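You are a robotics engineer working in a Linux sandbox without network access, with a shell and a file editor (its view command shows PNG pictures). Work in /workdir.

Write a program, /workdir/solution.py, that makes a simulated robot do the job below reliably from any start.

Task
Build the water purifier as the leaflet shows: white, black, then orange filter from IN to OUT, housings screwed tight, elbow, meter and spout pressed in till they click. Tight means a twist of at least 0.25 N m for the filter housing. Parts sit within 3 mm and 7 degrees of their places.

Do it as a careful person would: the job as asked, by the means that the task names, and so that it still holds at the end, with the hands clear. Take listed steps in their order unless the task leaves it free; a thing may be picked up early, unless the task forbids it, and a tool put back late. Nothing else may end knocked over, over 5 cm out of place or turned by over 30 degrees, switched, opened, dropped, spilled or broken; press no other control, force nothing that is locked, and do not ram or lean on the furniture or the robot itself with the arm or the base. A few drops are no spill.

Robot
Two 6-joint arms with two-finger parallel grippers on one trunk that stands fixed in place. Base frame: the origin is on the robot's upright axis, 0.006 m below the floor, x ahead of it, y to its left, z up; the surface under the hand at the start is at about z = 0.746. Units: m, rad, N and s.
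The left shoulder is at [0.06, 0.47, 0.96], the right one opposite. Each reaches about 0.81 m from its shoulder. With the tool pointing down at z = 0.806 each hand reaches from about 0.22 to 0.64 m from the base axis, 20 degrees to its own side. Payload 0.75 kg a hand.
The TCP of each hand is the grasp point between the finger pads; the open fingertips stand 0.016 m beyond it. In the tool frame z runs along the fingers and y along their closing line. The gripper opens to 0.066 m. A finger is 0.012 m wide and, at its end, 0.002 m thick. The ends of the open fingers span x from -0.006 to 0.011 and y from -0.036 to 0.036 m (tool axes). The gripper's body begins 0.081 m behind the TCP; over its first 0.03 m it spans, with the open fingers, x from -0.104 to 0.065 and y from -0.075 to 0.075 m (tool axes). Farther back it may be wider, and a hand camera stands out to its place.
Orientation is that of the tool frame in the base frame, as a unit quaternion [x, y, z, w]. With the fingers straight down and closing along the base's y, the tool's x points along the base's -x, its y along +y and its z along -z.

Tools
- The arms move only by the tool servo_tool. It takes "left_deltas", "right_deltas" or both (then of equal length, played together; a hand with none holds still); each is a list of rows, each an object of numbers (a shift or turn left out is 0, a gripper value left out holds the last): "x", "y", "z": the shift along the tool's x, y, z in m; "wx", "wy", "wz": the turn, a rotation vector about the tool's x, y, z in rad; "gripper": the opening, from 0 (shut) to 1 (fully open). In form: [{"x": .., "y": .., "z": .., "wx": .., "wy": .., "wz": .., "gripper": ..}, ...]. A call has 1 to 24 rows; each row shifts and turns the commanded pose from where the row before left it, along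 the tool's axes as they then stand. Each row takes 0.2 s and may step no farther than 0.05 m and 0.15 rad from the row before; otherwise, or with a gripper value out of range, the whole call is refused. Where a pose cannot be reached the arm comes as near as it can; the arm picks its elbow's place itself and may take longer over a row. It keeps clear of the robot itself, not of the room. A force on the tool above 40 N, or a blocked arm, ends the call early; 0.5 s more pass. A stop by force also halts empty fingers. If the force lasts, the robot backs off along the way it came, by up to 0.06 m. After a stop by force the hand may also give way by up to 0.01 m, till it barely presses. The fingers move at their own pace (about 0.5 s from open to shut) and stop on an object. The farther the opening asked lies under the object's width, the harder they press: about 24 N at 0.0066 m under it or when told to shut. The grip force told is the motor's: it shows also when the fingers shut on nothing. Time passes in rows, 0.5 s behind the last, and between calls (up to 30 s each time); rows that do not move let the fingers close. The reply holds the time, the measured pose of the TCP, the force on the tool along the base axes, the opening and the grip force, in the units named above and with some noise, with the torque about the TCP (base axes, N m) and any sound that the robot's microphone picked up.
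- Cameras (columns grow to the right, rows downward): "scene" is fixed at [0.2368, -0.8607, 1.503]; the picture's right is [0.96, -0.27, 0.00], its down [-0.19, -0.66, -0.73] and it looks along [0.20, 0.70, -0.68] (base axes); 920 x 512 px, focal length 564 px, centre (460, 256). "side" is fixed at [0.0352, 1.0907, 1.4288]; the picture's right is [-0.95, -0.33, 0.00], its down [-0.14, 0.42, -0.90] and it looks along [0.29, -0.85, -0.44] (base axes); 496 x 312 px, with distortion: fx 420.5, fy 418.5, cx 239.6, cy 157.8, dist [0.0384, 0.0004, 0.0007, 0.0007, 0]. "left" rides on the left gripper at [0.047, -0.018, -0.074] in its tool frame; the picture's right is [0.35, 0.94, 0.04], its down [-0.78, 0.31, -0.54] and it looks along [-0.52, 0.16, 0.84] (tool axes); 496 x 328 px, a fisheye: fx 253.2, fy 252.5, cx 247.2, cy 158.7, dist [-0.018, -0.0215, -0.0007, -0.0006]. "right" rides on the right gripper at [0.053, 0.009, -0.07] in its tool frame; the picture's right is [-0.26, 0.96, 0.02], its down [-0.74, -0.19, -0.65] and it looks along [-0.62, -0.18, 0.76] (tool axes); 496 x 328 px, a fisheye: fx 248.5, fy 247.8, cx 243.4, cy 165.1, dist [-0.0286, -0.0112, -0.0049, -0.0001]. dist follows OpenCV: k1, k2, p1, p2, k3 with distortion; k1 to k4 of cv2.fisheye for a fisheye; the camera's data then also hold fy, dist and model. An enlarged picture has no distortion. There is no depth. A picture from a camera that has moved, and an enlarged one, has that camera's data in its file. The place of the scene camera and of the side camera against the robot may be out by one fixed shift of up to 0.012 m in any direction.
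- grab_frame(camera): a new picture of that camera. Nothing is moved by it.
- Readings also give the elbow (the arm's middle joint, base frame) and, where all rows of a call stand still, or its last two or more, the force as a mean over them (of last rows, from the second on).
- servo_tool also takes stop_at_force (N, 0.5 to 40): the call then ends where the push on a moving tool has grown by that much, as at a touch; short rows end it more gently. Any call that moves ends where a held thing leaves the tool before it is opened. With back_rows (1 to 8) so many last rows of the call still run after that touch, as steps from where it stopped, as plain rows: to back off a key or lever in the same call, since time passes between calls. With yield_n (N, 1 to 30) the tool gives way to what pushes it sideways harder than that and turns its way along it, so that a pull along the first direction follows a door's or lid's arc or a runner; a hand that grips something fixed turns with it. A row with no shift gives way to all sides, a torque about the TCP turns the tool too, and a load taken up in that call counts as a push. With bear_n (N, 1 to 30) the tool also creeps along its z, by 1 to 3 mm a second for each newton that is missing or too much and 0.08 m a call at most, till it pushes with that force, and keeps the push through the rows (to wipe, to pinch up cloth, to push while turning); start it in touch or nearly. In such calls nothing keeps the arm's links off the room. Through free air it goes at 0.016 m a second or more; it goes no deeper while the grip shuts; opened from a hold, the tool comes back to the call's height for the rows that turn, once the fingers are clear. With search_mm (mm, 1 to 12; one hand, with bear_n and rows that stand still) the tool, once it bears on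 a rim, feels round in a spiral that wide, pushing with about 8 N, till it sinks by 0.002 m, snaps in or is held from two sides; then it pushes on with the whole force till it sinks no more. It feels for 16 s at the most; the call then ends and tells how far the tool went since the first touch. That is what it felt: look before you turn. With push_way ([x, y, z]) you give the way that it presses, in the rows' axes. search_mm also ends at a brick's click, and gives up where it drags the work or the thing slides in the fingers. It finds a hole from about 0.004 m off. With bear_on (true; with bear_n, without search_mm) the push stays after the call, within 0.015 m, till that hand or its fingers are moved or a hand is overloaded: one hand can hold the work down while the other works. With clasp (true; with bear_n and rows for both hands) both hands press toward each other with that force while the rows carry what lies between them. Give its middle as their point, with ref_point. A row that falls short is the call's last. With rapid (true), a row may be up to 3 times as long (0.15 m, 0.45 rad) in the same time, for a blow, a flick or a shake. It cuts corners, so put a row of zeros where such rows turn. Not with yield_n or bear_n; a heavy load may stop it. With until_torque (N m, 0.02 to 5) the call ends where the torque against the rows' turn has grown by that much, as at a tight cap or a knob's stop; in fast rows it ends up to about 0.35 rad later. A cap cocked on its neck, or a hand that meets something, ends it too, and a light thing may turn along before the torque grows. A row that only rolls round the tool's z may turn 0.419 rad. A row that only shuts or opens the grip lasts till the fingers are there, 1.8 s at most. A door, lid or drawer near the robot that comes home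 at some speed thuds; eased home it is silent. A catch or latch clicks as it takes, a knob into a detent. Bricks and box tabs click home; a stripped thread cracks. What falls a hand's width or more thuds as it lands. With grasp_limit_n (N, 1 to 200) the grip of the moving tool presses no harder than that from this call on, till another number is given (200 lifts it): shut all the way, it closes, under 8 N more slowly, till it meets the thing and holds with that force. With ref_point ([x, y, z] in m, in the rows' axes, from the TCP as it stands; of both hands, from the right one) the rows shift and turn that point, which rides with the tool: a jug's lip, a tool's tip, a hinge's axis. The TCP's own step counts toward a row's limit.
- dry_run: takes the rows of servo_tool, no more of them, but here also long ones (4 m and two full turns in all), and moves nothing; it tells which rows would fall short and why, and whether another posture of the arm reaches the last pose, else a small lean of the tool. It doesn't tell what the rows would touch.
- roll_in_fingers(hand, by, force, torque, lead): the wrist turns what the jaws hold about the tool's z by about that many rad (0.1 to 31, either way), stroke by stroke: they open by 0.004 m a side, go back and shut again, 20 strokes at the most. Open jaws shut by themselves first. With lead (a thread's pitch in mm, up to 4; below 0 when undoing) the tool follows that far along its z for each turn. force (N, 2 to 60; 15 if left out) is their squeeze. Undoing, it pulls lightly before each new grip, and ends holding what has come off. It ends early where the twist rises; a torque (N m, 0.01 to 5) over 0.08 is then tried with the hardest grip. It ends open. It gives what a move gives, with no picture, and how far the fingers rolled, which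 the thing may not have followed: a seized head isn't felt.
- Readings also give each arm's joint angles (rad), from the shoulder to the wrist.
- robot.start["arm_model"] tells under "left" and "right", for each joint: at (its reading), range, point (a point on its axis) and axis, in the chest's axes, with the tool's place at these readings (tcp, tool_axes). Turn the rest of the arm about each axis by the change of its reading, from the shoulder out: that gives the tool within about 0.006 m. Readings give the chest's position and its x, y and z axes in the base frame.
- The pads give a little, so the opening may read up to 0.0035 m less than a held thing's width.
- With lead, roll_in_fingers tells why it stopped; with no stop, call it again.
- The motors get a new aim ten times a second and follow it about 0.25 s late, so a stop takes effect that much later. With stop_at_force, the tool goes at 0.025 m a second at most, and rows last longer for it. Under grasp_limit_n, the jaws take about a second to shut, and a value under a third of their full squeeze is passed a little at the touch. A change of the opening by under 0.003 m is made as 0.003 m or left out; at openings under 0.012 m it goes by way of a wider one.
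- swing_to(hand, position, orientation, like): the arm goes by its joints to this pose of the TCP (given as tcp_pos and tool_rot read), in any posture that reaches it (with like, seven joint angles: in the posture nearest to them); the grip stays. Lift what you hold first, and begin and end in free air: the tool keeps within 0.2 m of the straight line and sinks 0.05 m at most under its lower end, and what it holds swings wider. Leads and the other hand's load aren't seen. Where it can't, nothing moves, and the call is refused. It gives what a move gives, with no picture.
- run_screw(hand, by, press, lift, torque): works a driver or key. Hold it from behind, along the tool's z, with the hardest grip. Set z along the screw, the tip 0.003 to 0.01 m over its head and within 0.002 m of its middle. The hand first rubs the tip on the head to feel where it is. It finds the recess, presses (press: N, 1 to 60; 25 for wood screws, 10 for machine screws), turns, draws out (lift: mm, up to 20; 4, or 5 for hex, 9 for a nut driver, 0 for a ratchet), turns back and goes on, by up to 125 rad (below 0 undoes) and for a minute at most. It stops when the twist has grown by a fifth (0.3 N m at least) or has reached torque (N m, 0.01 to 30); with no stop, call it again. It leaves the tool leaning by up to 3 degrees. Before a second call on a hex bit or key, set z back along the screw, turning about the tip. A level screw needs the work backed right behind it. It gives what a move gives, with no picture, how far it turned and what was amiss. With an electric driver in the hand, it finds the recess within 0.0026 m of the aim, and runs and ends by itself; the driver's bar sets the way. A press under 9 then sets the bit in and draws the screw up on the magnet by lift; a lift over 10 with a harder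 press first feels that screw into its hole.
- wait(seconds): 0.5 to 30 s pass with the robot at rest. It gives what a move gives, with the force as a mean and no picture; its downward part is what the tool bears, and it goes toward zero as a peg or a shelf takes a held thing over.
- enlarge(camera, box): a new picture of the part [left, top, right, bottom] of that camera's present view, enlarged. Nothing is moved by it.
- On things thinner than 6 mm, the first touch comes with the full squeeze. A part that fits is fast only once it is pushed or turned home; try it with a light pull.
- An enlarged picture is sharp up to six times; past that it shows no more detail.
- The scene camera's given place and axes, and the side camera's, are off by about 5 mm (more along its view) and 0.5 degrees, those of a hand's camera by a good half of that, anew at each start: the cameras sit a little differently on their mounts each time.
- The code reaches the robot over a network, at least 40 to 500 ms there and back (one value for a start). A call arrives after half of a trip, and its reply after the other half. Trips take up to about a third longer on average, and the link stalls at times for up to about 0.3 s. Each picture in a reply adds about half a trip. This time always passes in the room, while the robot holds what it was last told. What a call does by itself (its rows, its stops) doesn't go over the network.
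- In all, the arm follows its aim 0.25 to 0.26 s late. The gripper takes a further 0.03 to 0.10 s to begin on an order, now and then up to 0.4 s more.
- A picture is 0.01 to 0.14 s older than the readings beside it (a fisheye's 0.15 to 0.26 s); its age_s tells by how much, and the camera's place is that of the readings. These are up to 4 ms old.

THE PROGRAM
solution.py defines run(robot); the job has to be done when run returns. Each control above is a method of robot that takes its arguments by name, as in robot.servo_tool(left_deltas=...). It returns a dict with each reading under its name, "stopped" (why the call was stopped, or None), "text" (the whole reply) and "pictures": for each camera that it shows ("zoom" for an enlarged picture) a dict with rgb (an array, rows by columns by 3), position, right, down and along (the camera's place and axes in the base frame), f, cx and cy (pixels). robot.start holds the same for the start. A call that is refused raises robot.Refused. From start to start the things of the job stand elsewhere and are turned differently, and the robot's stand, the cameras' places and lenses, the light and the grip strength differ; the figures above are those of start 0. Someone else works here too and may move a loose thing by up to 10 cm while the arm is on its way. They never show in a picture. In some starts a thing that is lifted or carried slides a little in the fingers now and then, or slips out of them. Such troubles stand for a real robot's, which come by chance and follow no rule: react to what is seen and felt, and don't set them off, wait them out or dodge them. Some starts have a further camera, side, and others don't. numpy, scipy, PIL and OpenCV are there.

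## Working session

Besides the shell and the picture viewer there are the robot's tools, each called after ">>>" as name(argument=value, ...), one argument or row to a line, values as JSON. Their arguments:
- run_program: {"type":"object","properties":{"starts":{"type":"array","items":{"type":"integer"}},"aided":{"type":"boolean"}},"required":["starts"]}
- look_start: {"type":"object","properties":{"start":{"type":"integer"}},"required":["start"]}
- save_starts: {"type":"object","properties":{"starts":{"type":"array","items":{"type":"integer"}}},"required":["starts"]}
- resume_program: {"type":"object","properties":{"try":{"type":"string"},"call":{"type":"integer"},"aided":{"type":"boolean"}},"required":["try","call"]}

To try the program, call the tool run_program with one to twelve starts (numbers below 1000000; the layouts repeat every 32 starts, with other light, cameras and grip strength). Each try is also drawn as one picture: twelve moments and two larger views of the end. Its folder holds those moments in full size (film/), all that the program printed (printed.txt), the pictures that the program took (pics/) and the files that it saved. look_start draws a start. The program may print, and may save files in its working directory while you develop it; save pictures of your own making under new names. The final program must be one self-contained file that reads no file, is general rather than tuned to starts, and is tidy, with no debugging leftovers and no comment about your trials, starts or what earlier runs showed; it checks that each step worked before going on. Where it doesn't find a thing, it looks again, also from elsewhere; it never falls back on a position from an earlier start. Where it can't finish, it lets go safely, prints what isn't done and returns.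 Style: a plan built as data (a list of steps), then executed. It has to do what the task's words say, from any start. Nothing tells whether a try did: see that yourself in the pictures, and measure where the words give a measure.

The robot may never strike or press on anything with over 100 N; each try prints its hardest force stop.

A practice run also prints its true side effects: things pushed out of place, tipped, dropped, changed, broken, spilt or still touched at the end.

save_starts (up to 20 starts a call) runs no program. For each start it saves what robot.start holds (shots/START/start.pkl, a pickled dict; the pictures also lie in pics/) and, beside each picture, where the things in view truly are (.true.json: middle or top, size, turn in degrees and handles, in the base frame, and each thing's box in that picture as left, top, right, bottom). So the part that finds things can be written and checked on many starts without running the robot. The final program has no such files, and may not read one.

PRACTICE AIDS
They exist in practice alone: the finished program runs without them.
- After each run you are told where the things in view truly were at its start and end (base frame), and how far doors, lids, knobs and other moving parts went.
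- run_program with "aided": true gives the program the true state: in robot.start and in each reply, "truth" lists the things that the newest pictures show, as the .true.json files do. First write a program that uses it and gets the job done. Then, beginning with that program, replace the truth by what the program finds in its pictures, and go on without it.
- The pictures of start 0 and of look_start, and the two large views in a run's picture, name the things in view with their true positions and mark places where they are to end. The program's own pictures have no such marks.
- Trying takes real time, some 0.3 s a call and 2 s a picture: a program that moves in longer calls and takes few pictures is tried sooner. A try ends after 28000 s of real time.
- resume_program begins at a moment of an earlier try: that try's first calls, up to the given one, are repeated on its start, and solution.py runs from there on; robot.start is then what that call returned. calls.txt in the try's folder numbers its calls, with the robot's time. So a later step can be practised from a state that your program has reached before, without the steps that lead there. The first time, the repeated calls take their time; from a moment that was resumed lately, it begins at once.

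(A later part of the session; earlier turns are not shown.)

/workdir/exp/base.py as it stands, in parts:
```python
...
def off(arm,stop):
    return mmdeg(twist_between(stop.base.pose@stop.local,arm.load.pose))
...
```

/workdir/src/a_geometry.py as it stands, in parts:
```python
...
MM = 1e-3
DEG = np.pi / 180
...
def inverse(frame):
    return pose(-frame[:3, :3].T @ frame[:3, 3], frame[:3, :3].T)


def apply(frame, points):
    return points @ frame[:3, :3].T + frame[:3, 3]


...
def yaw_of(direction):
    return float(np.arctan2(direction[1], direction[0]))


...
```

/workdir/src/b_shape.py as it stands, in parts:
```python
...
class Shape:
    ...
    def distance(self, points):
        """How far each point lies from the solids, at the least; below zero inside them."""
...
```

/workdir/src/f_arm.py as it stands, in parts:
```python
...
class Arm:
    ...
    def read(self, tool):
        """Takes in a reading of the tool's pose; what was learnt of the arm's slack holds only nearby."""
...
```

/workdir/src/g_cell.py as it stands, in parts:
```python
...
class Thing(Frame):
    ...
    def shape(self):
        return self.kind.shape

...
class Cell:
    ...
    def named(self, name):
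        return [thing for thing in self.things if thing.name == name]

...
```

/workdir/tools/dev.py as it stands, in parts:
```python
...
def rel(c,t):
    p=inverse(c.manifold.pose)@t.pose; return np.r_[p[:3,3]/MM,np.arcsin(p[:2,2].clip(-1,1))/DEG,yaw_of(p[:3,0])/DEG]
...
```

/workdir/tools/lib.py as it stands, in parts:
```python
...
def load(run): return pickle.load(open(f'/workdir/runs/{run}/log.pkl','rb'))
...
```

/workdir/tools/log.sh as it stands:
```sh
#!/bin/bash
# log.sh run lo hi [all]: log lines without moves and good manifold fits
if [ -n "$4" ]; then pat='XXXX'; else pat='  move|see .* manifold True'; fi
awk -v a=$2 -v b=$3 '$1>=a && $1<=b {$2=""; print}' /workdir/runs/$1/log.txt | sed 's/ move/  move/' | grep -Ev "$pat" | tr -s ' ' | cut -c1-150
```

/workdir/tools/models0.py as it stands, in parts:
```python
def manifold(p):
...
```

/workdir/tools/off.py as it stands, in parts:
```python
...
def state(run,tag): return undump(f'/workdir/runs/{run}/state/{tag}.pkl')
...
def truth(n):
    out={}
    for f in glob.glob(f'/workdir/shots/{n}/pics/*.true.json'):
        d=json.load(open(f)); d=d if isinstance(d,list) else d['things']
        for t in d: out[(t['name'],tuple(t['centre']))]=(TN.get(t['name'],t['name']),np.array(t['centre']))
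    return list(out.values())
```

```bash
cd /workdir && cat src/e_world.py | sed -n 1,199p; sed -n 1,125p src/a_geometry.py | grep -E "^def |^[A-Z_]+ ?[=,]|^class " ; grep -E "^    def |^def |^class " src/b_shape.py; ls runs | tail -8
```

```text
# -------------------------------------------------------------------------------------------------- kinematics

SHOULDERS = {"left": np.array([0.06, 0.47, 0.96]), "right": np.array([0.06, -0.47, 0.96])}
UPPER_ARM, CRANK, FOREARM, HAND_LENGTH = np.hypot(0.06, 0.3), np.arctan2(0.06, 0.3), 0.3, 0.1997
LOWEST = np.array([-2.9, -1.7, CRANK + 0.16, -2.2, 0.22, -2.95])
HIGHEST = np.array([2.9, 1.17, 2.95, 2.2, 2.12, 2.95])


def spin(axis, angles):
    """Rotation matrices about the y axis (1) or the z axis (2)."""
    matrices = np.zeros(np.shape(angles) + (3, 3))
    i, j = (axis + 1) % 3, (axis + 2) % 3
    matrices[..., axis, axis] = 1
    matrices[..., i, i] = matrices[..., j, j] = np.cos(angles)
    matrices[..., j, i] = np.sin(angles)
    matrices[..., i, j] = -np.sin(angles)
    return matrices


def frames(positions, rotations):
    shape = np.broadcast_shapes(positions.shape[:-1], rotations.shape[:-2])
    result = np.zeros(shape + (4, 4))
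    result[..., :3, :3], result[..., :3, 3], result[..., 3, 3] = rotations, positions, 1
    return result


def links(side, q):
    """The tool's frame, the six joint axes and a point on each, for one posture or many."""
    waist = spin(2, q[..., 0])
    forearm = waist @ spin(1, q[..., 1] + q[..., 2])
    rolled = forearm @ spin(2, q[..., 3])
    tool = rolled @ spin(1, q[..., 4]) @ spin(2, q[..., 5])
    shoulder = SHOULDERS[side] + np.zeros(q.shape[:-1] + (3,))
    elbow = shoulder + UPPER_ARM * (waist @ spin(1, q[..., 1] + CRANK))[..., 2]
    wrist = elbow + FOREARM * forearm[..., 2]
    axes = np.stack([waist[..., 2], waist[..., 1], waist[..., 1], forearm[..., 2], rolled[..., 1], tool[..., 2]], -2)
    points = np.stack([shoulder, shoulder, elbow, wrist, wrist, wrist], -2)
    return frames(wrist + HAND_LENGTH * tool[..., 2], tool), axes, points


def tool_at(side, q):
    return links(side, q)[0]


def joint_rates(side, q):
    """The twist of the tool for a turn of each joint."""
    tool, axes, points = links(side, q)
    return np.c_[cross(axes, tool[:3, 3] - points), axes].T


def posture(side, tool):
    """The joint angles for one frame of the tool or many; beyond its reach the arm stands straight."""
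    wrist = tool[..., :3, 3] - HAND_LENGTH * tool[..., :3, 2] - SHOULDERS[side]
    out, up = np.hypot(wrist[..., 0], wrist[..., 1]), wrist[..., 2]
    bend = np.arccos(np.clip((out ** 2 + up ** 2 - UPPER_ARM ** 2 - FOREARM ** 2) / (2 * UPPER_ARM * FOREARM), -1, 1))
    lean = np.arctan2(out, up) - np.arctan2(FOREARM * np.sin(bend), UPPER_ARM + FOREARM * np.cos(bend))
    waist = np.arctan2(wrist[..., 1], wrist[..., 0])
    rest = spin(1, -lean - bend) @ spin(2, -waist) @ tool[..., :3, :3]
    return np.stack([waist, lean - CRANK, bend + CRANK, np.arctan2(rest[..., 1, 2], rest[..., 0, 2]),
                     np.arccos(np.clip(rest[..., 2, 2], -1, 1)), np.arctan2(rest[..., 2, 1], -rest[..., 2, 0])], -1)


# ------------------------------------------------------------------------------------- the estimate of the world

def spreads(shift, angle):
    """A covariance of a twist, from the spread of its shift (mm) and of its turn (degrees), alike or by axis."""
    return np.diag(np.square(np.r_[np.ones(3) * shift * MM, np.ones(3) * angle * DEG]))


def both(rotation):
    return np.kron(np.eye(2), rotation)


class Estimate:
    """A Kalman filter over a tree of frames. Each has six errors: a twist in the axes of its parent."""

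    def __init__(self):
        self.frames = []
        self.covariance = np.zeros((0, 0))

    def add(self, frame, doubt):
        self.frames.append(frame)
        self.covariance = np.pad(self.covariance, (0, 6))
        self.covariance[-6:, -6:] = doubt
        return slice(len(self.covariance) - 6, len(self.covariance))

    def relation(self, frame, base):
        """The frame's pose in the base, and how its twist there follows from the errors."""
        (place, rates), (origin, base_rates) = frame.locate(), base.locate()
        rates = both(origin[:3, :3].T) @ (rates - lever(place[:3, 3] - origin[:3, 3]) @ base_rates)
        return inverse(origin) @ place, rates

    def doubt(self, frame, base):
        place, rates = self.relation(frame, base)
        return place, rates @ self.covariance @ rates.T

    def update(self, measure, noise, gate=np.inf):
        """Takes in a measurement; measure() gives how far the estimate is off it, and the rates of that."""
        miss, rates = measure()
        if miss @ np.linalg.solve(rates @ self.covariance @ rates.T + noise, miss) > gate:
            return False
        moved = np.zeros(len(self.covariance))
        for again in (True, False):
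            gain = np.linalg.solve(rates @ self.covariance @ rates.T + noise, rates @ self.covariance).T
            step = gain @ (miss + rates @ moved) - moved
            for frame in self.frames:
                if step[frame.index].any():
                    frame.correct(step[frame.index])
            moved += step
            if again:
                miss, rates = measure()
        self.covariance -= gain @ (rates @ self.covariance)
        self.covariance = (self.covariance + self.covariance.T) / 2
        return True

    def take_fit(self, frame, camera, fit, gate):
        """Takes in what a fit tells of the frame's pose in the camera."""
        strengths, ways = np.linalg.eigh(fit.information)
        known = strengths > 1
        rows = (ways[:, known] * np.sqrt(strengths[known])).T
        pull = ways[:, known].T @ fit.pull / np.sqrt(strengths[known])
        depth = np.r_[fit.pose[:3, 3] * (0.002 + 0.2 * MM / fit.extent), np.zeros(3)]
        floor = spreads(0.12, 0.12) + np.outer(depth, depth)

        def measure():
            place, rates = self.relation(frame, camera)
            return rows @ twist_between(place, fit.pose) + pull, rows @ rates

        return self.update(measure, 9 * np.eye(len(rows)) + rows @ floor @ rows.T, gate)


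class Frame:
    """A frame that rides on its parent, or stands in the base frame."""

    def __init__(self, estimate, parent, local, doubt):
        self.estimate, self.parent, self.local = estimate, parent, local
        self.index = estimate.add(self, doubt)

    @property
    def pose(self):
        return self.parent.pose @ self.local if self.parent else self.local

    def locate(self):
        """The pose, and how its twist follows from the errors."""
        origin, rates = self.parent.locate() if self.parent else (pose(), np.zeros((6, len(self.estimate.covariance))))
        place = origin @ self.local
        rates = lever(place[:3, 3] - origin[:3, 3]) @ rates
        rates[:, self.index] += both(origin[:3, :3])
        return place, rates

    def correct(self, error):
        self.local = nudged(self.local, error)

    def loosen(self, doubt):
        self.estimate.covariance[self.index, self.index] += doubt

    def fade(self, kept):
        self.estimate.covariance[self.index] *= kept
        self.estimate.covariance[:, self.index] *= kept

    def set(self, parent, local, doubt):
        """Forgets what was known and takes this place on the parent."""
        self.parent, self.local = parent, local
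        self.fade(0)
        self.loosen(doubt)

    def hand_over(self, parent, offset=np.eye(4)):
        """Rides on that parent from here on, moved only by the offset, which is given in its own axes."""
        place, rates = self.estimate.relation(self, parent)
        self.local, rates = place @ offset, lever(place[:3, :3] @ offset[:3, 3]) @ rates
        self.parent, covariance = parent, self.estimate.covariance
        covariance[self.index] = rates @ covariance
        covariance[:, self.index] = covariance @ rates.T


class Joints:
    """An arm's chain of joints, whose true angles differ from their readings by unknown offsets."""

    def __init__(self, estimate, side):
        self.estimate, self.side = estimate, side
        self.read, self.offsets = np.zeros(6), np.zeros(6)
        self.index = estimate.add(self, np.diag(np.square(np.array([1.2, 1.2, 1.5, 3, 3, 3]) * DEG)))

    @property
    def angles(self):
        return self.read + self.offsets

    @property
    def pose(self):
        return tool_at(self.side, self.angles)

    def locate(self):
        rates = np.zeros((6, len(self.estimate.covariance)))
        rates[:, self.index] = joint_rates(self.side, self.angles)
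        return self.pose, rates

    def correct(self, error):
        self.offsets = self.offsets + error
MM = 1e-3
DEG = np.pi / 180
X, Y, Z = np.eye(3)
HANDS = ("left", "right")
class Trouble(Exception):
def unit(v):
def norm(v):
def wrap(angle):
def cross(a, b):
def skew(v):
def turn(vector):
def turn_vector(matrix):
def turn_onto(a, b):
def across(axis):
def ring_of(centre, radius, axis, count):
def angle_between(a, b):
def pose(position=(0, 0, 0), rotation=np.eye(3)):
def inverse(frame):
def apply(frame, points):
def shifted(frame, shift):
def nudged(frame, twist, pivot=None):
def twist_between(a, b):
def lever(offset):
def yaw_of(direction):
def ramp(value, low, high):
class Shape:
    def __init__(self, spacing=2.0):
    def _add_edges(self, points, tangents, radius, pitch):
    def _count(self, length, least=1):
    def path(self, points, radius=0.0):
    def line(self, a, b, radius=0.0):
    def loop(self, corners, radius=0.0):
    def circle(self, centre, radius, axis=Z, thickness=0.0):
    def rod(self, a, b, radius):
    def hull(self, corners):
    def paint(self, points):
    def drum(self, radius, low, high, at=(0, 0, 0), axis=Z, rims=(True, True), painted=True):
    def face(self, radius, height, depth, at=(0, 0, 0), axis=Z, painted=0.6):
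    def block(self, x, y, z):
    def pipe(self, points, radius):
    def bounds(self):
    def skin(self):
    def spot_normals(self):
    def chief_colour(self):
    def hides(self, points, eye, margin=-0.35 * MM):
    def outline(self, eye):
    def distance(self, points):
020_start3
020_start4
021_start0
021_start1
021_start3
021_start4
021_start5
021_start6
SCREW works: clockwise, 4N push, 1080deg from z=11 to z=5 (pitch 2), torque baseline .05-.15, rises ~1.3 Nm/rad; roll stiffness ~9. After until_torque stop command = measured pose (may back-drive) -> finish with small steps. housing opening 57.5-58.2, plug 22.3. Housing order: middle first.
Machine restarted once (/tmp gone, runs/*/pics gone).
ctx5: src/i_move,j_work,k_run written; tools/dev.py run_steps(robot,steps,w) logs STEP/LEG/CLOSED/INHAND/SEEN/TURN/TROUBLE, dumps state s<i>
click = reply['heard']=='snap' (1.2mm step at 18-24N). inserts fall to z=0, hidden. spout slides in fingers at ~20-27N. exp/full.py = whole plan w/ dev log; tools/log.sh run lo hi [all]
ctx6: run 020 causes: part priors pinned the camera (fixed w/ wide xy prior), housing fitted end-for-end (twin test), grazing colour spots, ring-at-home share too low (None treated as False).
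```

View /workdir/start0/pics/000_scene.png

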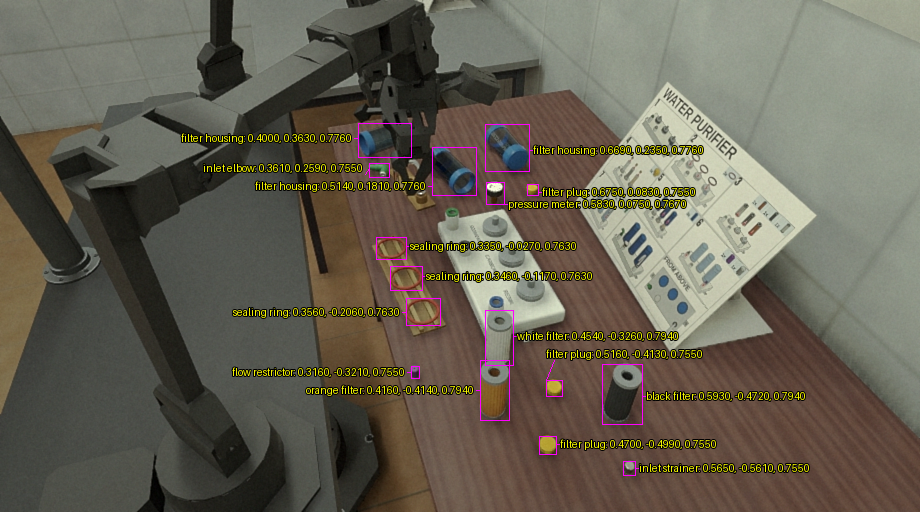

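```bash
cd /workdir && tools/log.sh 021_start5 596 660 | head -70; echo; tools/log.sh 021_start3 615 665 | grep -E "LEG|TROUBLE|CLOSED|INHAND|STEP"; ls runs/021_start5/state
```

```text
596 STOPPED stopped in row 3 (left hand): the torque grew by the amount asked; the commanded pose is now the measured one
596 TURN 0>65 got 17.4 left tilt 40 T [-0.65, 0.1, -0.69]
597 TURN 17>23 got 21.0 left tilt 40 T [0.72, 0.02, 0.66]
600 see left housing True e0.88 c0.96 s0.88 [-0.2 -0.5 0.3 0.1 0. 0.1]
601 see scene housing True e0.93 c0.83 s0.73 [-0.3 -0.2 0.3 -0.4 -0. -0. ]
602 see side housing True e0.89 c0.87 s0.95 [-0.1 0.3 0.2 -0.2 -0. -0.1]
602 SEEN housing True [-0.2 90. 5. 0.1 -0. 0.1]
602 STEP 17 screw a housing tight over the orange filter
602 LEG housing 4.9 0.5s left tilt 44>50 w59 from [714.3 246.7 774.1] to [ 424. -114.6 29.8] yaw -10 False
605 see left housing True e0.61 c0.91 s1.00 [-1.3 1.5 0.3 -0. 0.6 -0.1]
607 see left housing True e0.60 c0.64 s1.00 [-0.8 0.2 2.7 0.1 0.7 -0.1]
611 CLOSED housing op 58.1 of 58.6 [-0.2 -0.1 0.3 0.2 0.1 0. ]
613 see left housing True e0.89 c0.98 s1.00 [-1.8 1.6 -0.5 -0.5 -0.9 -0. ]
613 INHAND housing [ 0.5 -0.1 0.1 -0.7 -0.6 0. ]
613 LEG housing 4.0 0.5s left held tilt 43>51 w59 from [713.6 248. 803.3] to [ 424. -114.6 29.7] yaw -10 False
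613 TROUBLE no free way for the arm
613 LEG housing 4.1 0.5s left held tilt 43>51 w59 from [713.6 248. 803.3] to [ 424.2 -139.6 29.7] yaw -20 False
613 TROUBLE no free way for the arm
613 LEG housing 4.5 0.5s left held tilt 43>51 w59 from [713.6 248. 803.3] to [ 424.3 -164.6 29.8] yaw -30 False
613 TROUBLE no free way for the arm
616 see left housing True e0.87 c0.99 s1.00 [-0.7 -0.1 -0.2 0.1 -0.3 0.1]
616 INHAND housing [ 0.1 -0. 0. -0.2 0.1 -0. ]
624 see left housing True e0.58 c0.92 s1.00 [-2.2 1.8 1.7 -0. -0. 0. ]
624 SEEN housing True [ 222.7 278.7 -0.5 -19.5 70.5 -157.8]
624 TROUBLE the housing needs another hold
624 LEG housing 4.5 0.5s left tilt 44>50 w59 from [688.6 243.4 774.1] to [ 424.1 -114.6 29.7] yaw -10 False
628 see left housing True e0.72 c0.99 s1.00 [ 0.4 -3.1 1.2 1.1 0.3 0.3]
630 see left housing True e0.69 c0.90 s1.00 [-0.1 -0.2 1.4 1.8 0.6 0.4]
634 CLOSED housing op 57.2 of 58.6 [-0.8 0.4 -0.7 -0.1 0.1 0. ]
636 see left housing True e0.93 c0.98 s0.86 [-0. -0.2 0.3 -0.1 -0. -0. ]
636 INHAND housing [-0. -0. 0.2 0.1 0.1 -0. ]
636 LEG housing 4.0 0.5s left held tilt 44>50 w58 from [686.9 245. 804.7] to [ 424.1 -114.6 29.7] yaw -10 False
636 TROUBLE no free way for the arm
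636 LEG housing 4.1 0.5s left held tilt 44>50 w58 from [686.9 245. 804.7] to [ 424.2 -139.6 29.7] yaw -20 False
636 TROUBLE no free way for the arm
636 LEG housing 4.5 0.6s left held tilt 44>50 w58 from [686.9 245. 804.7] to [ 424.3 -164.6 29.7] yaw -40 False
636 TROUBLE no free way for the arm
639 see left housing True e0.93 c0.99 s0.86 [-0.1 -0.1 0. -0. -0. -0.1]
639 INHAND housing [ 0. -0. 0. 0. -0. -0.]
647 see left housing True e0.72 c0.98 s1.00 [-1.3 -3.2 -0.8 -0. -0.1 -0.4]
647 SEEN housing True [ 226.3 280.9 -0.4 -19.6 70.4 -158.8]
648 FAILED 17 screw a housing tight over the orange filter
650 calls 650 pics 184 sim 951s cpu 51s mem 277MB

615 CLOSED housing op 55.7 of 57.0 [-0.7 -0.1 0.4 -0.1 0. 0.1]
622 STEP 17 screw a housing tight over the orange filter
622 LEG housing 4.8 0.3s left tilt 28>70 w59 from [597.6 189.1 776.5] to [ 443.8 -125.5 30.1] yaw -50 False
631 CLOSED housing op 57.7 of 58.6 [ 0.6 -0.6 -0.5 -0. -0.1 0. ]
633 INHAND housing [-0.1 -0.2 1.5 0.2 1.2 -0. ]
633 LEG housing 4.1 0.4s left held tilt 28>69 w59 from [599.9 191. 803.9] to [ 443.7 -125.4 30.2] yaw -50 False
633 TROUBLE no free way for the arm
633 LEG housing 4.4 0.4s left held tilt 28>69 w59 from [599.9 191. 803.9] to [421.5 145.7 0. ] yaw -140 False
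637 INHAND housing [ 0.3 0. 0.1 0.7 -0.9 -0.2]
645 LEG housing 2.4 0.0s right tilt 50>50 w59 from [422.7 144.7 808.6] to [ 0. -90. 11.] yaw 130 True
656 CLOSED housing op 57.5 of 58.6 [-0.5 -0.3 0.1 0.2 0. 0.1]
658 INHAND housing [ 0.3 0.5 -0.9 0.4 -0.1 -0.1]
658 LEG housing 2.0 0.0s right held tilt 50>50 w58 from [419.8 144.5 835.1] to [ 0. -90. 11.] yaw -150 True
658 TROUBLE no free way for the arm
658 LEG housing 2.0 0.0s right held tilt 50>50 w58 from [419.8 144.5 835.1] to [ 0. -90. 11.] yaw -120 True
658 TROUBLE no free way for the arm
658 LEG housing 2.0 0.0s right held tilt 50>50 w58 from [419.8 144.5 835.1] to [ 0. -90. 11.] yaw 130 True
s0.pkl
s1.pkl
s10.pkl
s11.pkl
s12.pkl
s13.pkl
s14.pkl
s15.pkl
s16.pkl
s17.pkl
s2.pkl
s3.pkl
s4.pkl
s5.pkl
s6.pkl
s7.pkl
s8.pkl
s9.pkl
```

```bash
cd /workdir && cat tools/lib.py | head -8; python3 - <<'E'
import json,glob
f=sorted(glob.glob('/workdir/shots/3/pics/*scene*.true.json'))[0]
d=json.load(open(f)); d=d if isinstance(d,list) else d['things']
for t in d: print({k:v for k,v in t.items() if k not in('box',)})
E
sed -n 95,177p src/b_shape.py
```

```text
import os; os.environ['OMP_NUM_THREADS']='1'; os.environ['OPENBLAS_NUM_THREADS']='1'
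import sys,pickle,time,glob,json
for _f in LIB if 'LIB' in globals() else sorted(glob.glob('/workdir/src/[a-z]_*.py')): exec(compile(open(_f).read(),_f,'exec'))
np.set_printoptions(precision=2,suppress=True,linewidth=200)
def load(run): return pickle.load(open(f'/workdir/runs/{run}/log.pkl','rb'))
def save(im,name='a'): cv2.imwrite(f'/workdir/v/{name}.png',np.ascontiguousarray(im[...,::-1]))
def tile(ims,cols):
    h=max(i.shape[0] for i in ims);w=max(i.shape[1] for i in ims); M=np.zeros((h*((len(ims)+cols-1)//cols),w*cols,3),np.uint8)
{'name': 'sealing ring', 'centre': [0.323, -0.09, 0.765], 'size': [0.059, 0.059, 0.005], 'yaw': -86.0, 'tilt': 0, 'foot_top_z': [0.762, 0.767]}
{'name': 'white filter', 'centre': [0.424, -0.435, 0.796], 'size': [0.039, 0.039, 0.095], 'yaw': -17.0, 'tilt': 0, 'foot_top_z': [0.748, 0.843]}
{'name': 'filter plug', 'centre': [0.467, -0.328, 0.757], 'size': [0.024, 0.024, 0.017], 'yaw': -79.0, 'tilt': 0, 'foot_top_z': [0.748, 0.765]}
{'name': 'sealing ring', 'centre': [0.324, -0.177, 0.765], 'size': [0.059, 0.059, 0.005], 'yaw': 71.0, 'tilt': 0, 'foot_top_z': [0.762, 0.767]}
{'name': 'black filter', 'centre': [0.644, -0.181, 0.796], 'size': [0.039, 0.039, 0.095], 'yaw': 19.0, 'tilt': 0, 'foot_top_z': [0.748, 0.843]}
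{'name': 'filter plug', 'centre': [0.496, -0.297, 0.757], 'size': [0.024, 0.024, 0.017], 'yaw': 31.0, 'tilt': 0, 'foot_top_z': [0.748, 0.765]}
{'name': 'sealing ring', 'centre': [0.327, -0.265, 0.765], 'size': [0.059, 0.059, 0.005], 'yaw': 92.0, 'tilt': 0, 'foot_top_z': [0.762, 0.767]}
{'name': 'orange filter', 'centre': [0.576, -0.345, 0.796], 'size': [0.039, 0.039, 0.095], 'yaw': -93.0, 'tilt': 0, 'foot_top_z': [0.748, 0.843]}
{'name': 'filter plug', 'centre': [0.668, -0.335, 0.757], 'size': [0.024, 0.024, 0.017], 'yaw': 20.0, 'tilt': 0, 'foot_top_z': [0.748, 0.765]}
{'name': 'inlet strainer', 'centre': [0.585, -0.109, 0.757], 'size': [0.012, 0.012, 0.018], 'yaw': -106.0, 'tilt': 0, 'foot_top_z': [0.748, 0.766]}
{'name': 'flow restrictor', 'centre': [0.604, -0.267, 0.757], 'size': [0.012, 0.012, 0.018], 'yaw': -158.0, 'tilt': 0, 'foot_top_z': [0.748, 0.766]}
{'name': 'filter housing', 'centre': [0.374, 0.369, 0.778], 'size': [0.059, 0.059, 0.123], 'yaw': 157.0, 'tilt': 90, 'foot_top_z': [0.748, 0.807]}
{'name': 'filter housing', 'centre': [0.6, 0.188, 0.778], 'size': [0.059, 0.059, 0.123], 'yaw': 62.0, 'tilt': 90, 'foot_top_z': [0.748, 0.807]}
{'name': 'filter housing', 'centre': [0.452, 0.257, 0.778], 'size': [0.059, 0.059, 0.123], 'yaw': 12.0, 'tilt': 90, 'foot_top_z': [0.748, 0.807]}
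{'name': 'inlet elbow', 'centre': [0.492, 0.127, 0.758], 'size': [0.034, 0.019, 0.053], 'yaw': 112.0, 'tilt': 94, 'foot_top_z': [0.746, 0.769]}
{'name': 'pressure meter', 'centre': [0.505, 0.364, 0.769], 'size': [0.038, 0.038, 0.042], 'yaw': 4.0, 'tilt': 0, 'foot_top_z': [0.748, 0.79]}
        for height in z:
            self.loop([(*corner, height) for corner in outline])

    def pipe(self, points, radius):
        self.path(points, radius)
        for a, b in zip(points[:-1:2], points[2::2]):
            self.rod(a, b, radius - 0.3)

    def bounds(self):
        """The middle and the radius of a ball that holds the shape."""
        points = np.vstack([self.edges[:, :3], self.rods[:, :3], self.rods[:, 3:6]] + [h[0] for h in self.hulls])
        pads = np.zeros(len(points))
        pads[:len(self.edges) + 2 * len(self.rods)] = np.r_[np.abs(self.edges[:, 6]), np.tile(self.rods[:, 6], 2)]
        middle = (points.min(0) + points.max(0)) / 2
        return middle, float((np.linalg.norm(points - middle, axis=1) + pads).max())

    def skin(self):
        """Points all over the round solids."""
        return np.vstack([ring_of(centre, rod[6], unit(rod[3:6] - rod[:3]), 12 if rod[6] > 4 * MM else 4)
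                          for rod in self.rods
                          for centre in np.linspace(rod[:3], rod[3:6], 2 + int(norm(rod[3:6] - rod[:3]) / 0.02))])

    def spot_normals(self):
        spots = self.spots[:, :3]
        return unit(np.stack([self.distance(spots + way) - self.distance(spots - way) for way in 1.5 * MM * np.eye(3)], 1))

    def chief_colour(self):
        return np.bincount(self.spots[:, 3].astype(int), minlength=1).argmax()

    def hides(self, points, eye, margin=-0.35 * MM):
        """Which points the solids hide from the eye, all in the shape's frame."""
        rays = eye - points
        hidden = np.zeros(len(points), bool)
        with np.errstate(divide="ignore", invalid="ignore"):
            if len(self.rods):
                starts, spans, radii = self.rods[:, :3], self.rods[:, 3:6] - self.rods[:, :3], self.rods[:, 6]
                axes, lengths = unit(spans), np.linalg.norm(spans, axis=1)
                height, climb = points @ axes.T - (starts * axes).sum(1), rays @ axes.T
                a = (rays ** 2).sum(1)[:, None] - climb ** 2 + 1e-14
                b = (points * rays).sum(1)[:, None] - rays @ starts.T - height * climb
                c = ((points ** 2).sum(1)[:, None] - 2 * points @ starts.T + (starts ** 2).sum(1) - height ** 2
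                     - (radii + margin) ** 2)
                root = np.sqrt(b * b - a * c)
                slack = max(margin, -0.05 * MM)
                foot, top = (-slack - height) / climb, (lengths + slack - height) / climb
                enter = np.maximum(np.maximum((-b - root) / a, np.minimum(foot, top)), 0)
                leave = np.minimum(np.minimum((-b + root) / a, np.maximum(foot, top)), 1)
                hidden |= (enter < leave).any(1)
            for _, planes in self.hulls:
                climb = rays @ planes[:, :3].T
                crossing = (margin - planes[:, 3] - points @ planes[:, :3].T) / climb
                enter = np.where(climb < 0, crossing, 0).max(1)
                leave = np.where(climb >= 0, crossing, 1).min(1)
                hidden |= np.maximum(enter, 0) < np.minimum(leave, 1)
        return hidden

    def outline(self, eye):
        """The edge points as they appear from the eye, in the shape's frame."""
        points, tangents, radii = self.edges[:, :3], self.edges[:, 3:6], self.edges[:, 6:7]
        toward = eye - points
        toward -= tangents * (toward * tangents).sum(1, keepdims=True)
        ratio = np.minimum(np.abs(radii) / (np.linalg.norm(toward, axis=1, keepdims=True) + 1e-9), 1)
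        toward = unit(toward)
        return points + np.abs(radii) * ratio * toward + radii * np.sqrt(1 - ratio ** 2) * cross(tangents, toward)

    def distance(self, points):
        """How far each point lies from the solids, at the least; below zero inside them."""
        gaps = np.full(len(points), np.inf)
        if len(self.rods):
            middles, spans = (self.rods[:, :3] + self.rods[:, 3:6]) / 2, self.rods[:, 3:6] - self.rods[:, :3]
            axes = unit(spans)
            height = points @ axes.T - (middles * axes).sum(1)
            square = (points ** 2).sum(1)[:, None] - 2 * points @ middles.T + (middles ** 2).sum(1) - height ** 2
            out = np.sqrt(np.maximum(square, 0)) - self.rods[:, 6]
            up = np.abs(height) - np.linalg.norm(spans, axis=1) / 2
            gaps = np.where((out > 0) & (up > 0), np.hypot(out, up), np.maximum(out, up)).min(1)
        for _, planes in self.hulls:
            gaps = np.minimum(gaps, (points @ planes[:, :3].T + planes[:, 3]).max(1))
        return gaps
```

```bash
cd /workdir && ls runs/*/state/s3.pkl; cat tools/plan_test_old.py | head -12; cat > /tmp/a.py <<'E'
exec(open('/workdir/tools/off.py').read())
for f in sorted(glob.glob('/workdir/runs/02[01]*/state/s3.pkl')):
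    run=f.split('/')[3]; w=state(run,'s3'); c=w.cell; m=c.manifold.pose
    print(run,m[:2,3]/MM,'%.0f'%(yaw_of(m[:3,0])/DEG),*[(t.name,rel(c,t)[[0,1,5]].round().tolist()) for t in (c.leaflet,c.holder,c.rack,c.named('spout')[0]) if t.parent])
import collections
D=collections.defaultdict(list)
for n in range(16):
    for name,p in truth(n): D[name].append(p)
for k,v in D.items():
    v=np.array(v); print(k,len(v),v.min(0)[:2]/MM,v.max(0)[:2]/MM)
E
python3 /tmp/a.py
```

```text
runs/018_start3/state/s3.pkl
runs/018_start5/state/s3.pkl
runs/019_start5/state/s3.pkl
runs/019_start6/state/s3.pkl
runs/020_start0/state/s3.pkl
runs/020_start1/state/s3.pkl
runs/020_start4/state/s3.pkl
runs/021_start0/state/s3.pkl
runs/021_start1/state/s3.pkl
runs/021_start3/state/s3.pkl
runs/021_start4/state/s3.pkl
runs/021_start5/state/s3.pkl
runs/021_start6/state/s3.pkl
exec(open('/workdir/tools/off.py').read())
Worker=Builder
def desc(C,i,k):
    arm,h=C.options[k]; H=C.stops[i].pose@C.azimuths[C.costs[i,k].argmin()]@h.frame
    return '%d'%tilt_of(H)
def where(c,s): return 'p%d@%d'%(s.local[1,3]/MM,yaw_of(s.local[:3,0])/DEG) if s.base is c.manifold else ('m' if s.local[2,3]>.0298 and s.local[2,2]>.9 else 'L' if s.local[2,2]<.9 else '')
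def fresh(n):
    w=state(f'008_start{n}','cal'); c=w.cell
    for t in c.things: t.depth,t.fitted,t.clicked=SOCKET_DEPTH,False,False
    for a in c.arms.values(): a.shunned=[]
    c.mark_ground(); return w,c
if __name__=='__main__':
020_start0 [ 544.2 -131.1] 2 ('leaflet', [197.0, -50.0, -5.0]) ('holder', [-118.0, 320.0, 10.0]) ('rack', [-199.0, 29.0, 5.0]) ('spout', [-107.0, 262.0, -171.0])
020_start1 [566.  -17.7] 5 ('leaflet', [198.0, -3.0, 9.0]) ('holder', [-69.0, 266.0, 18.0]) ('rack', [-187.0, -58.0, -8.0]) ('spout', [-50.0, 209.0, -164.0])
020_start4 [ 476.  -134.6] 5 ('leaflet', [180.0, -55.0, -6.0]) ('holder', [-151.0, 297.0, 5.0]) ('rack', [-186.0, -6.0, 4.0]) ('spout', [-146.0, 235.0, -175.0])
021_start0 [ 544.2 -134.8] 2 ('leaflet', [197.0, -50.0, -5.0]) ('holder', [-118.0, 319.0, 10.0]) ('rack', [-199.0, 26.0, 5.0]) ('spout', [-108.0, 259.0, -170.0])
021_start1 [559. -16.] 5 ('leaflet', [198.0, -3.0, 9.0]) ('holder', [-69.0, 267.0, 18.0]) ('rack', [-192.0, -56.0, -8.0]) ('spout', [-50.0, 210.0, -163.0])
021_start3 [504.7 -98.1] 7 ('leaflet', [173.0, -50.0, 0.0]) ('holder', [-129.0, 269.0, 2.0]) ('rack', [-189.0, -56.0, -5.0]) ('spout', [-127.0, 209.0, -178.0])
021_start4 [ 490.2 -129.7] 5 ('leaflet', [180.0, -55.0, -6.0]) ('holder', [-150.0, 297.0, 5.0]) ('rack', [-181.0, -3.0, 4.0]) ('spout', [-144.0, 237.0, -175.0])
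021_start5 [488.9 -94.5] 0 ('leaflet', [199.0, 23.0, 9.0]) ('holder', [-127.0, 313.0, -31.0]) ('rack', [-177.0, 26.0, -166.0]) ('spout', [-157.0, 261.0, 149.0])
021_start6 [587.7 -77.7] 6 ('leaflet', [202.0, 26.0, -7.0]) ('holder', [-205.0, 261.0, -7.0]) ('rack', [-181.0, -15.0, -171.0]) ('spout', [-212.0, 201.0, 169.0])
ring 48 [ 264. -320.] [430. 195.]
white filter 16 [ 360. -623.] [ 767. -125.]
plug 48 [ 245. -515.] [732. 289.]
black filter 16 [ 320. -539.] [ 644. -132.]
orange filter 16 [ 271. -505.] [713. -56.]
strainer 16 [ 249. -561.] [621. 348.]
restrictor 16 [ 267. -559.] [704. 428.]
housing 48 [299. -54.] [789. 501.]
elbow 16 [317. 101.] [622. 517.]
meter 16 [258.  75.] [718. 398.]
```

```bash
cd /workdir && cat > /tmp/a.py <<'E'
exec(open('/workdir/tools/off.py').read())
G=[]
for f in sorted(glob.glob('/workdir/runs/021*/state/s3.pkl')):
    run=f.split('/')[3]; w=state(run,'s3'); c=w.cell
    g=[]
    for t in c.loose:
        if t.name in('ring','spout'): continue
        pts=apply(t.pose,t.shape.skin)
        d=[(o.shape.distance(apply(inverse(o.pose),pts)).min(),o.name) for o in c.known if o is not t]
        g.append((round(min(d)[0]/MM),t.name[:5],min(d)[1][:5]))
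    print(run,sorted(g)[:7])
E
python3 /tmp/a.py; grep -h "LOCATED" runs/02[01]*/log.txt runs/019*/log.txt runs/018*/log.txt | cut -c1-130 | head -40; ls runs/021_start1; sed -n 1,12p runs/021_start1/calls.txt | cut -c1-200
```

```text
021_start0 [(2, 'elbow', 'holde'), (17, 'white', 'manif'), (38, 'housi', 'holde'), (39, 'housi', 'elbow'), (40, 'meter', 'housi'), (57, 'orang', 'white'), (62, 'plug', 'meter')]
021_start1 [(14, 'housi', 'manif'), (17, 'plug', 'housi'), (19, 'housi', 'holde'), (25, 'white', 'manif'), (26, 'orang', 'restr'), (26, 'restr', 'orang'), (34, 'housi', 'housi')]
021_start3 [(15, 'plug', 'manif'), (19, 'plug', 'plug'), (21, 'black', 'leafl'), (29, 'plug', 'leafl'), (29, 'strai', 'manif'), (36, 'housi', 'holde'), (38, 'elbow', 'housi')]
021_start4 [(0, 'elbow', 'holde'), (9, 'housi', 'manif'), (29, 'orang', 'manif'), (40, 'plug', 'rack'), (42, 'housi', 'elbow'), (42, 'meter', 'holde'), (43, 'plug', 'rack')]
021_start5 [(19, 'elbow', 'rack'), (24, 'housi', 'holde'), (24, 'housi', 'manif'), (42, 'housi', 'leafl'), (43, 'restr', 'housi'), (47, 'orang', 'manif'), (50, 'plug', 'orang')]
021_start6 [(15, 'white', 'manif'), (18, 'plug', 'rack'), (21, 'elbow', 'manif'), (24, 'housi', 'elbow'), (41, 'housi', 'manif'), (42, 'orang', 'leafl'), (47, 'black', 'plug')]
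 193  260.4 LOCATED housing True [652.6  25.4 778.2] [664.8 -24.1 778.2] [ 0.1 -1.  -0. ]
 913 1312.6 LOCATED elbow True [402.2  -5.9 813.1] [477.7  -0.8 776.4] [ 0.9  0.3 -0. ]
 391  503.4 LOCATED housing True [409.3 369.3 815.3] [407.2 375.6 773.8] [-1.  -0.2 -0. ]
 874 1475.1 LOCATED spout True [328.1 100.7 796.4] [328.5 100.5 796.7] [-0. -0.  1.]
calls.txt
film
film.png
fit
log.txt
moves.pkl
pics
printed.txt
snap
solution.py
state
1 4.1 s servo_tool
2 8.6 s servo_tool
3 8.7 s enlarge
4 9.0 s enlarge
5 9.2 s enlarge
6 9.5 s enlarge
7 9.8 s enlarge
8 10.0 s enlarge
9 10.3 s enlarge
10 10.6 s enlarge
11 10.8 s enlarge
12 13.0 s enlarge
```

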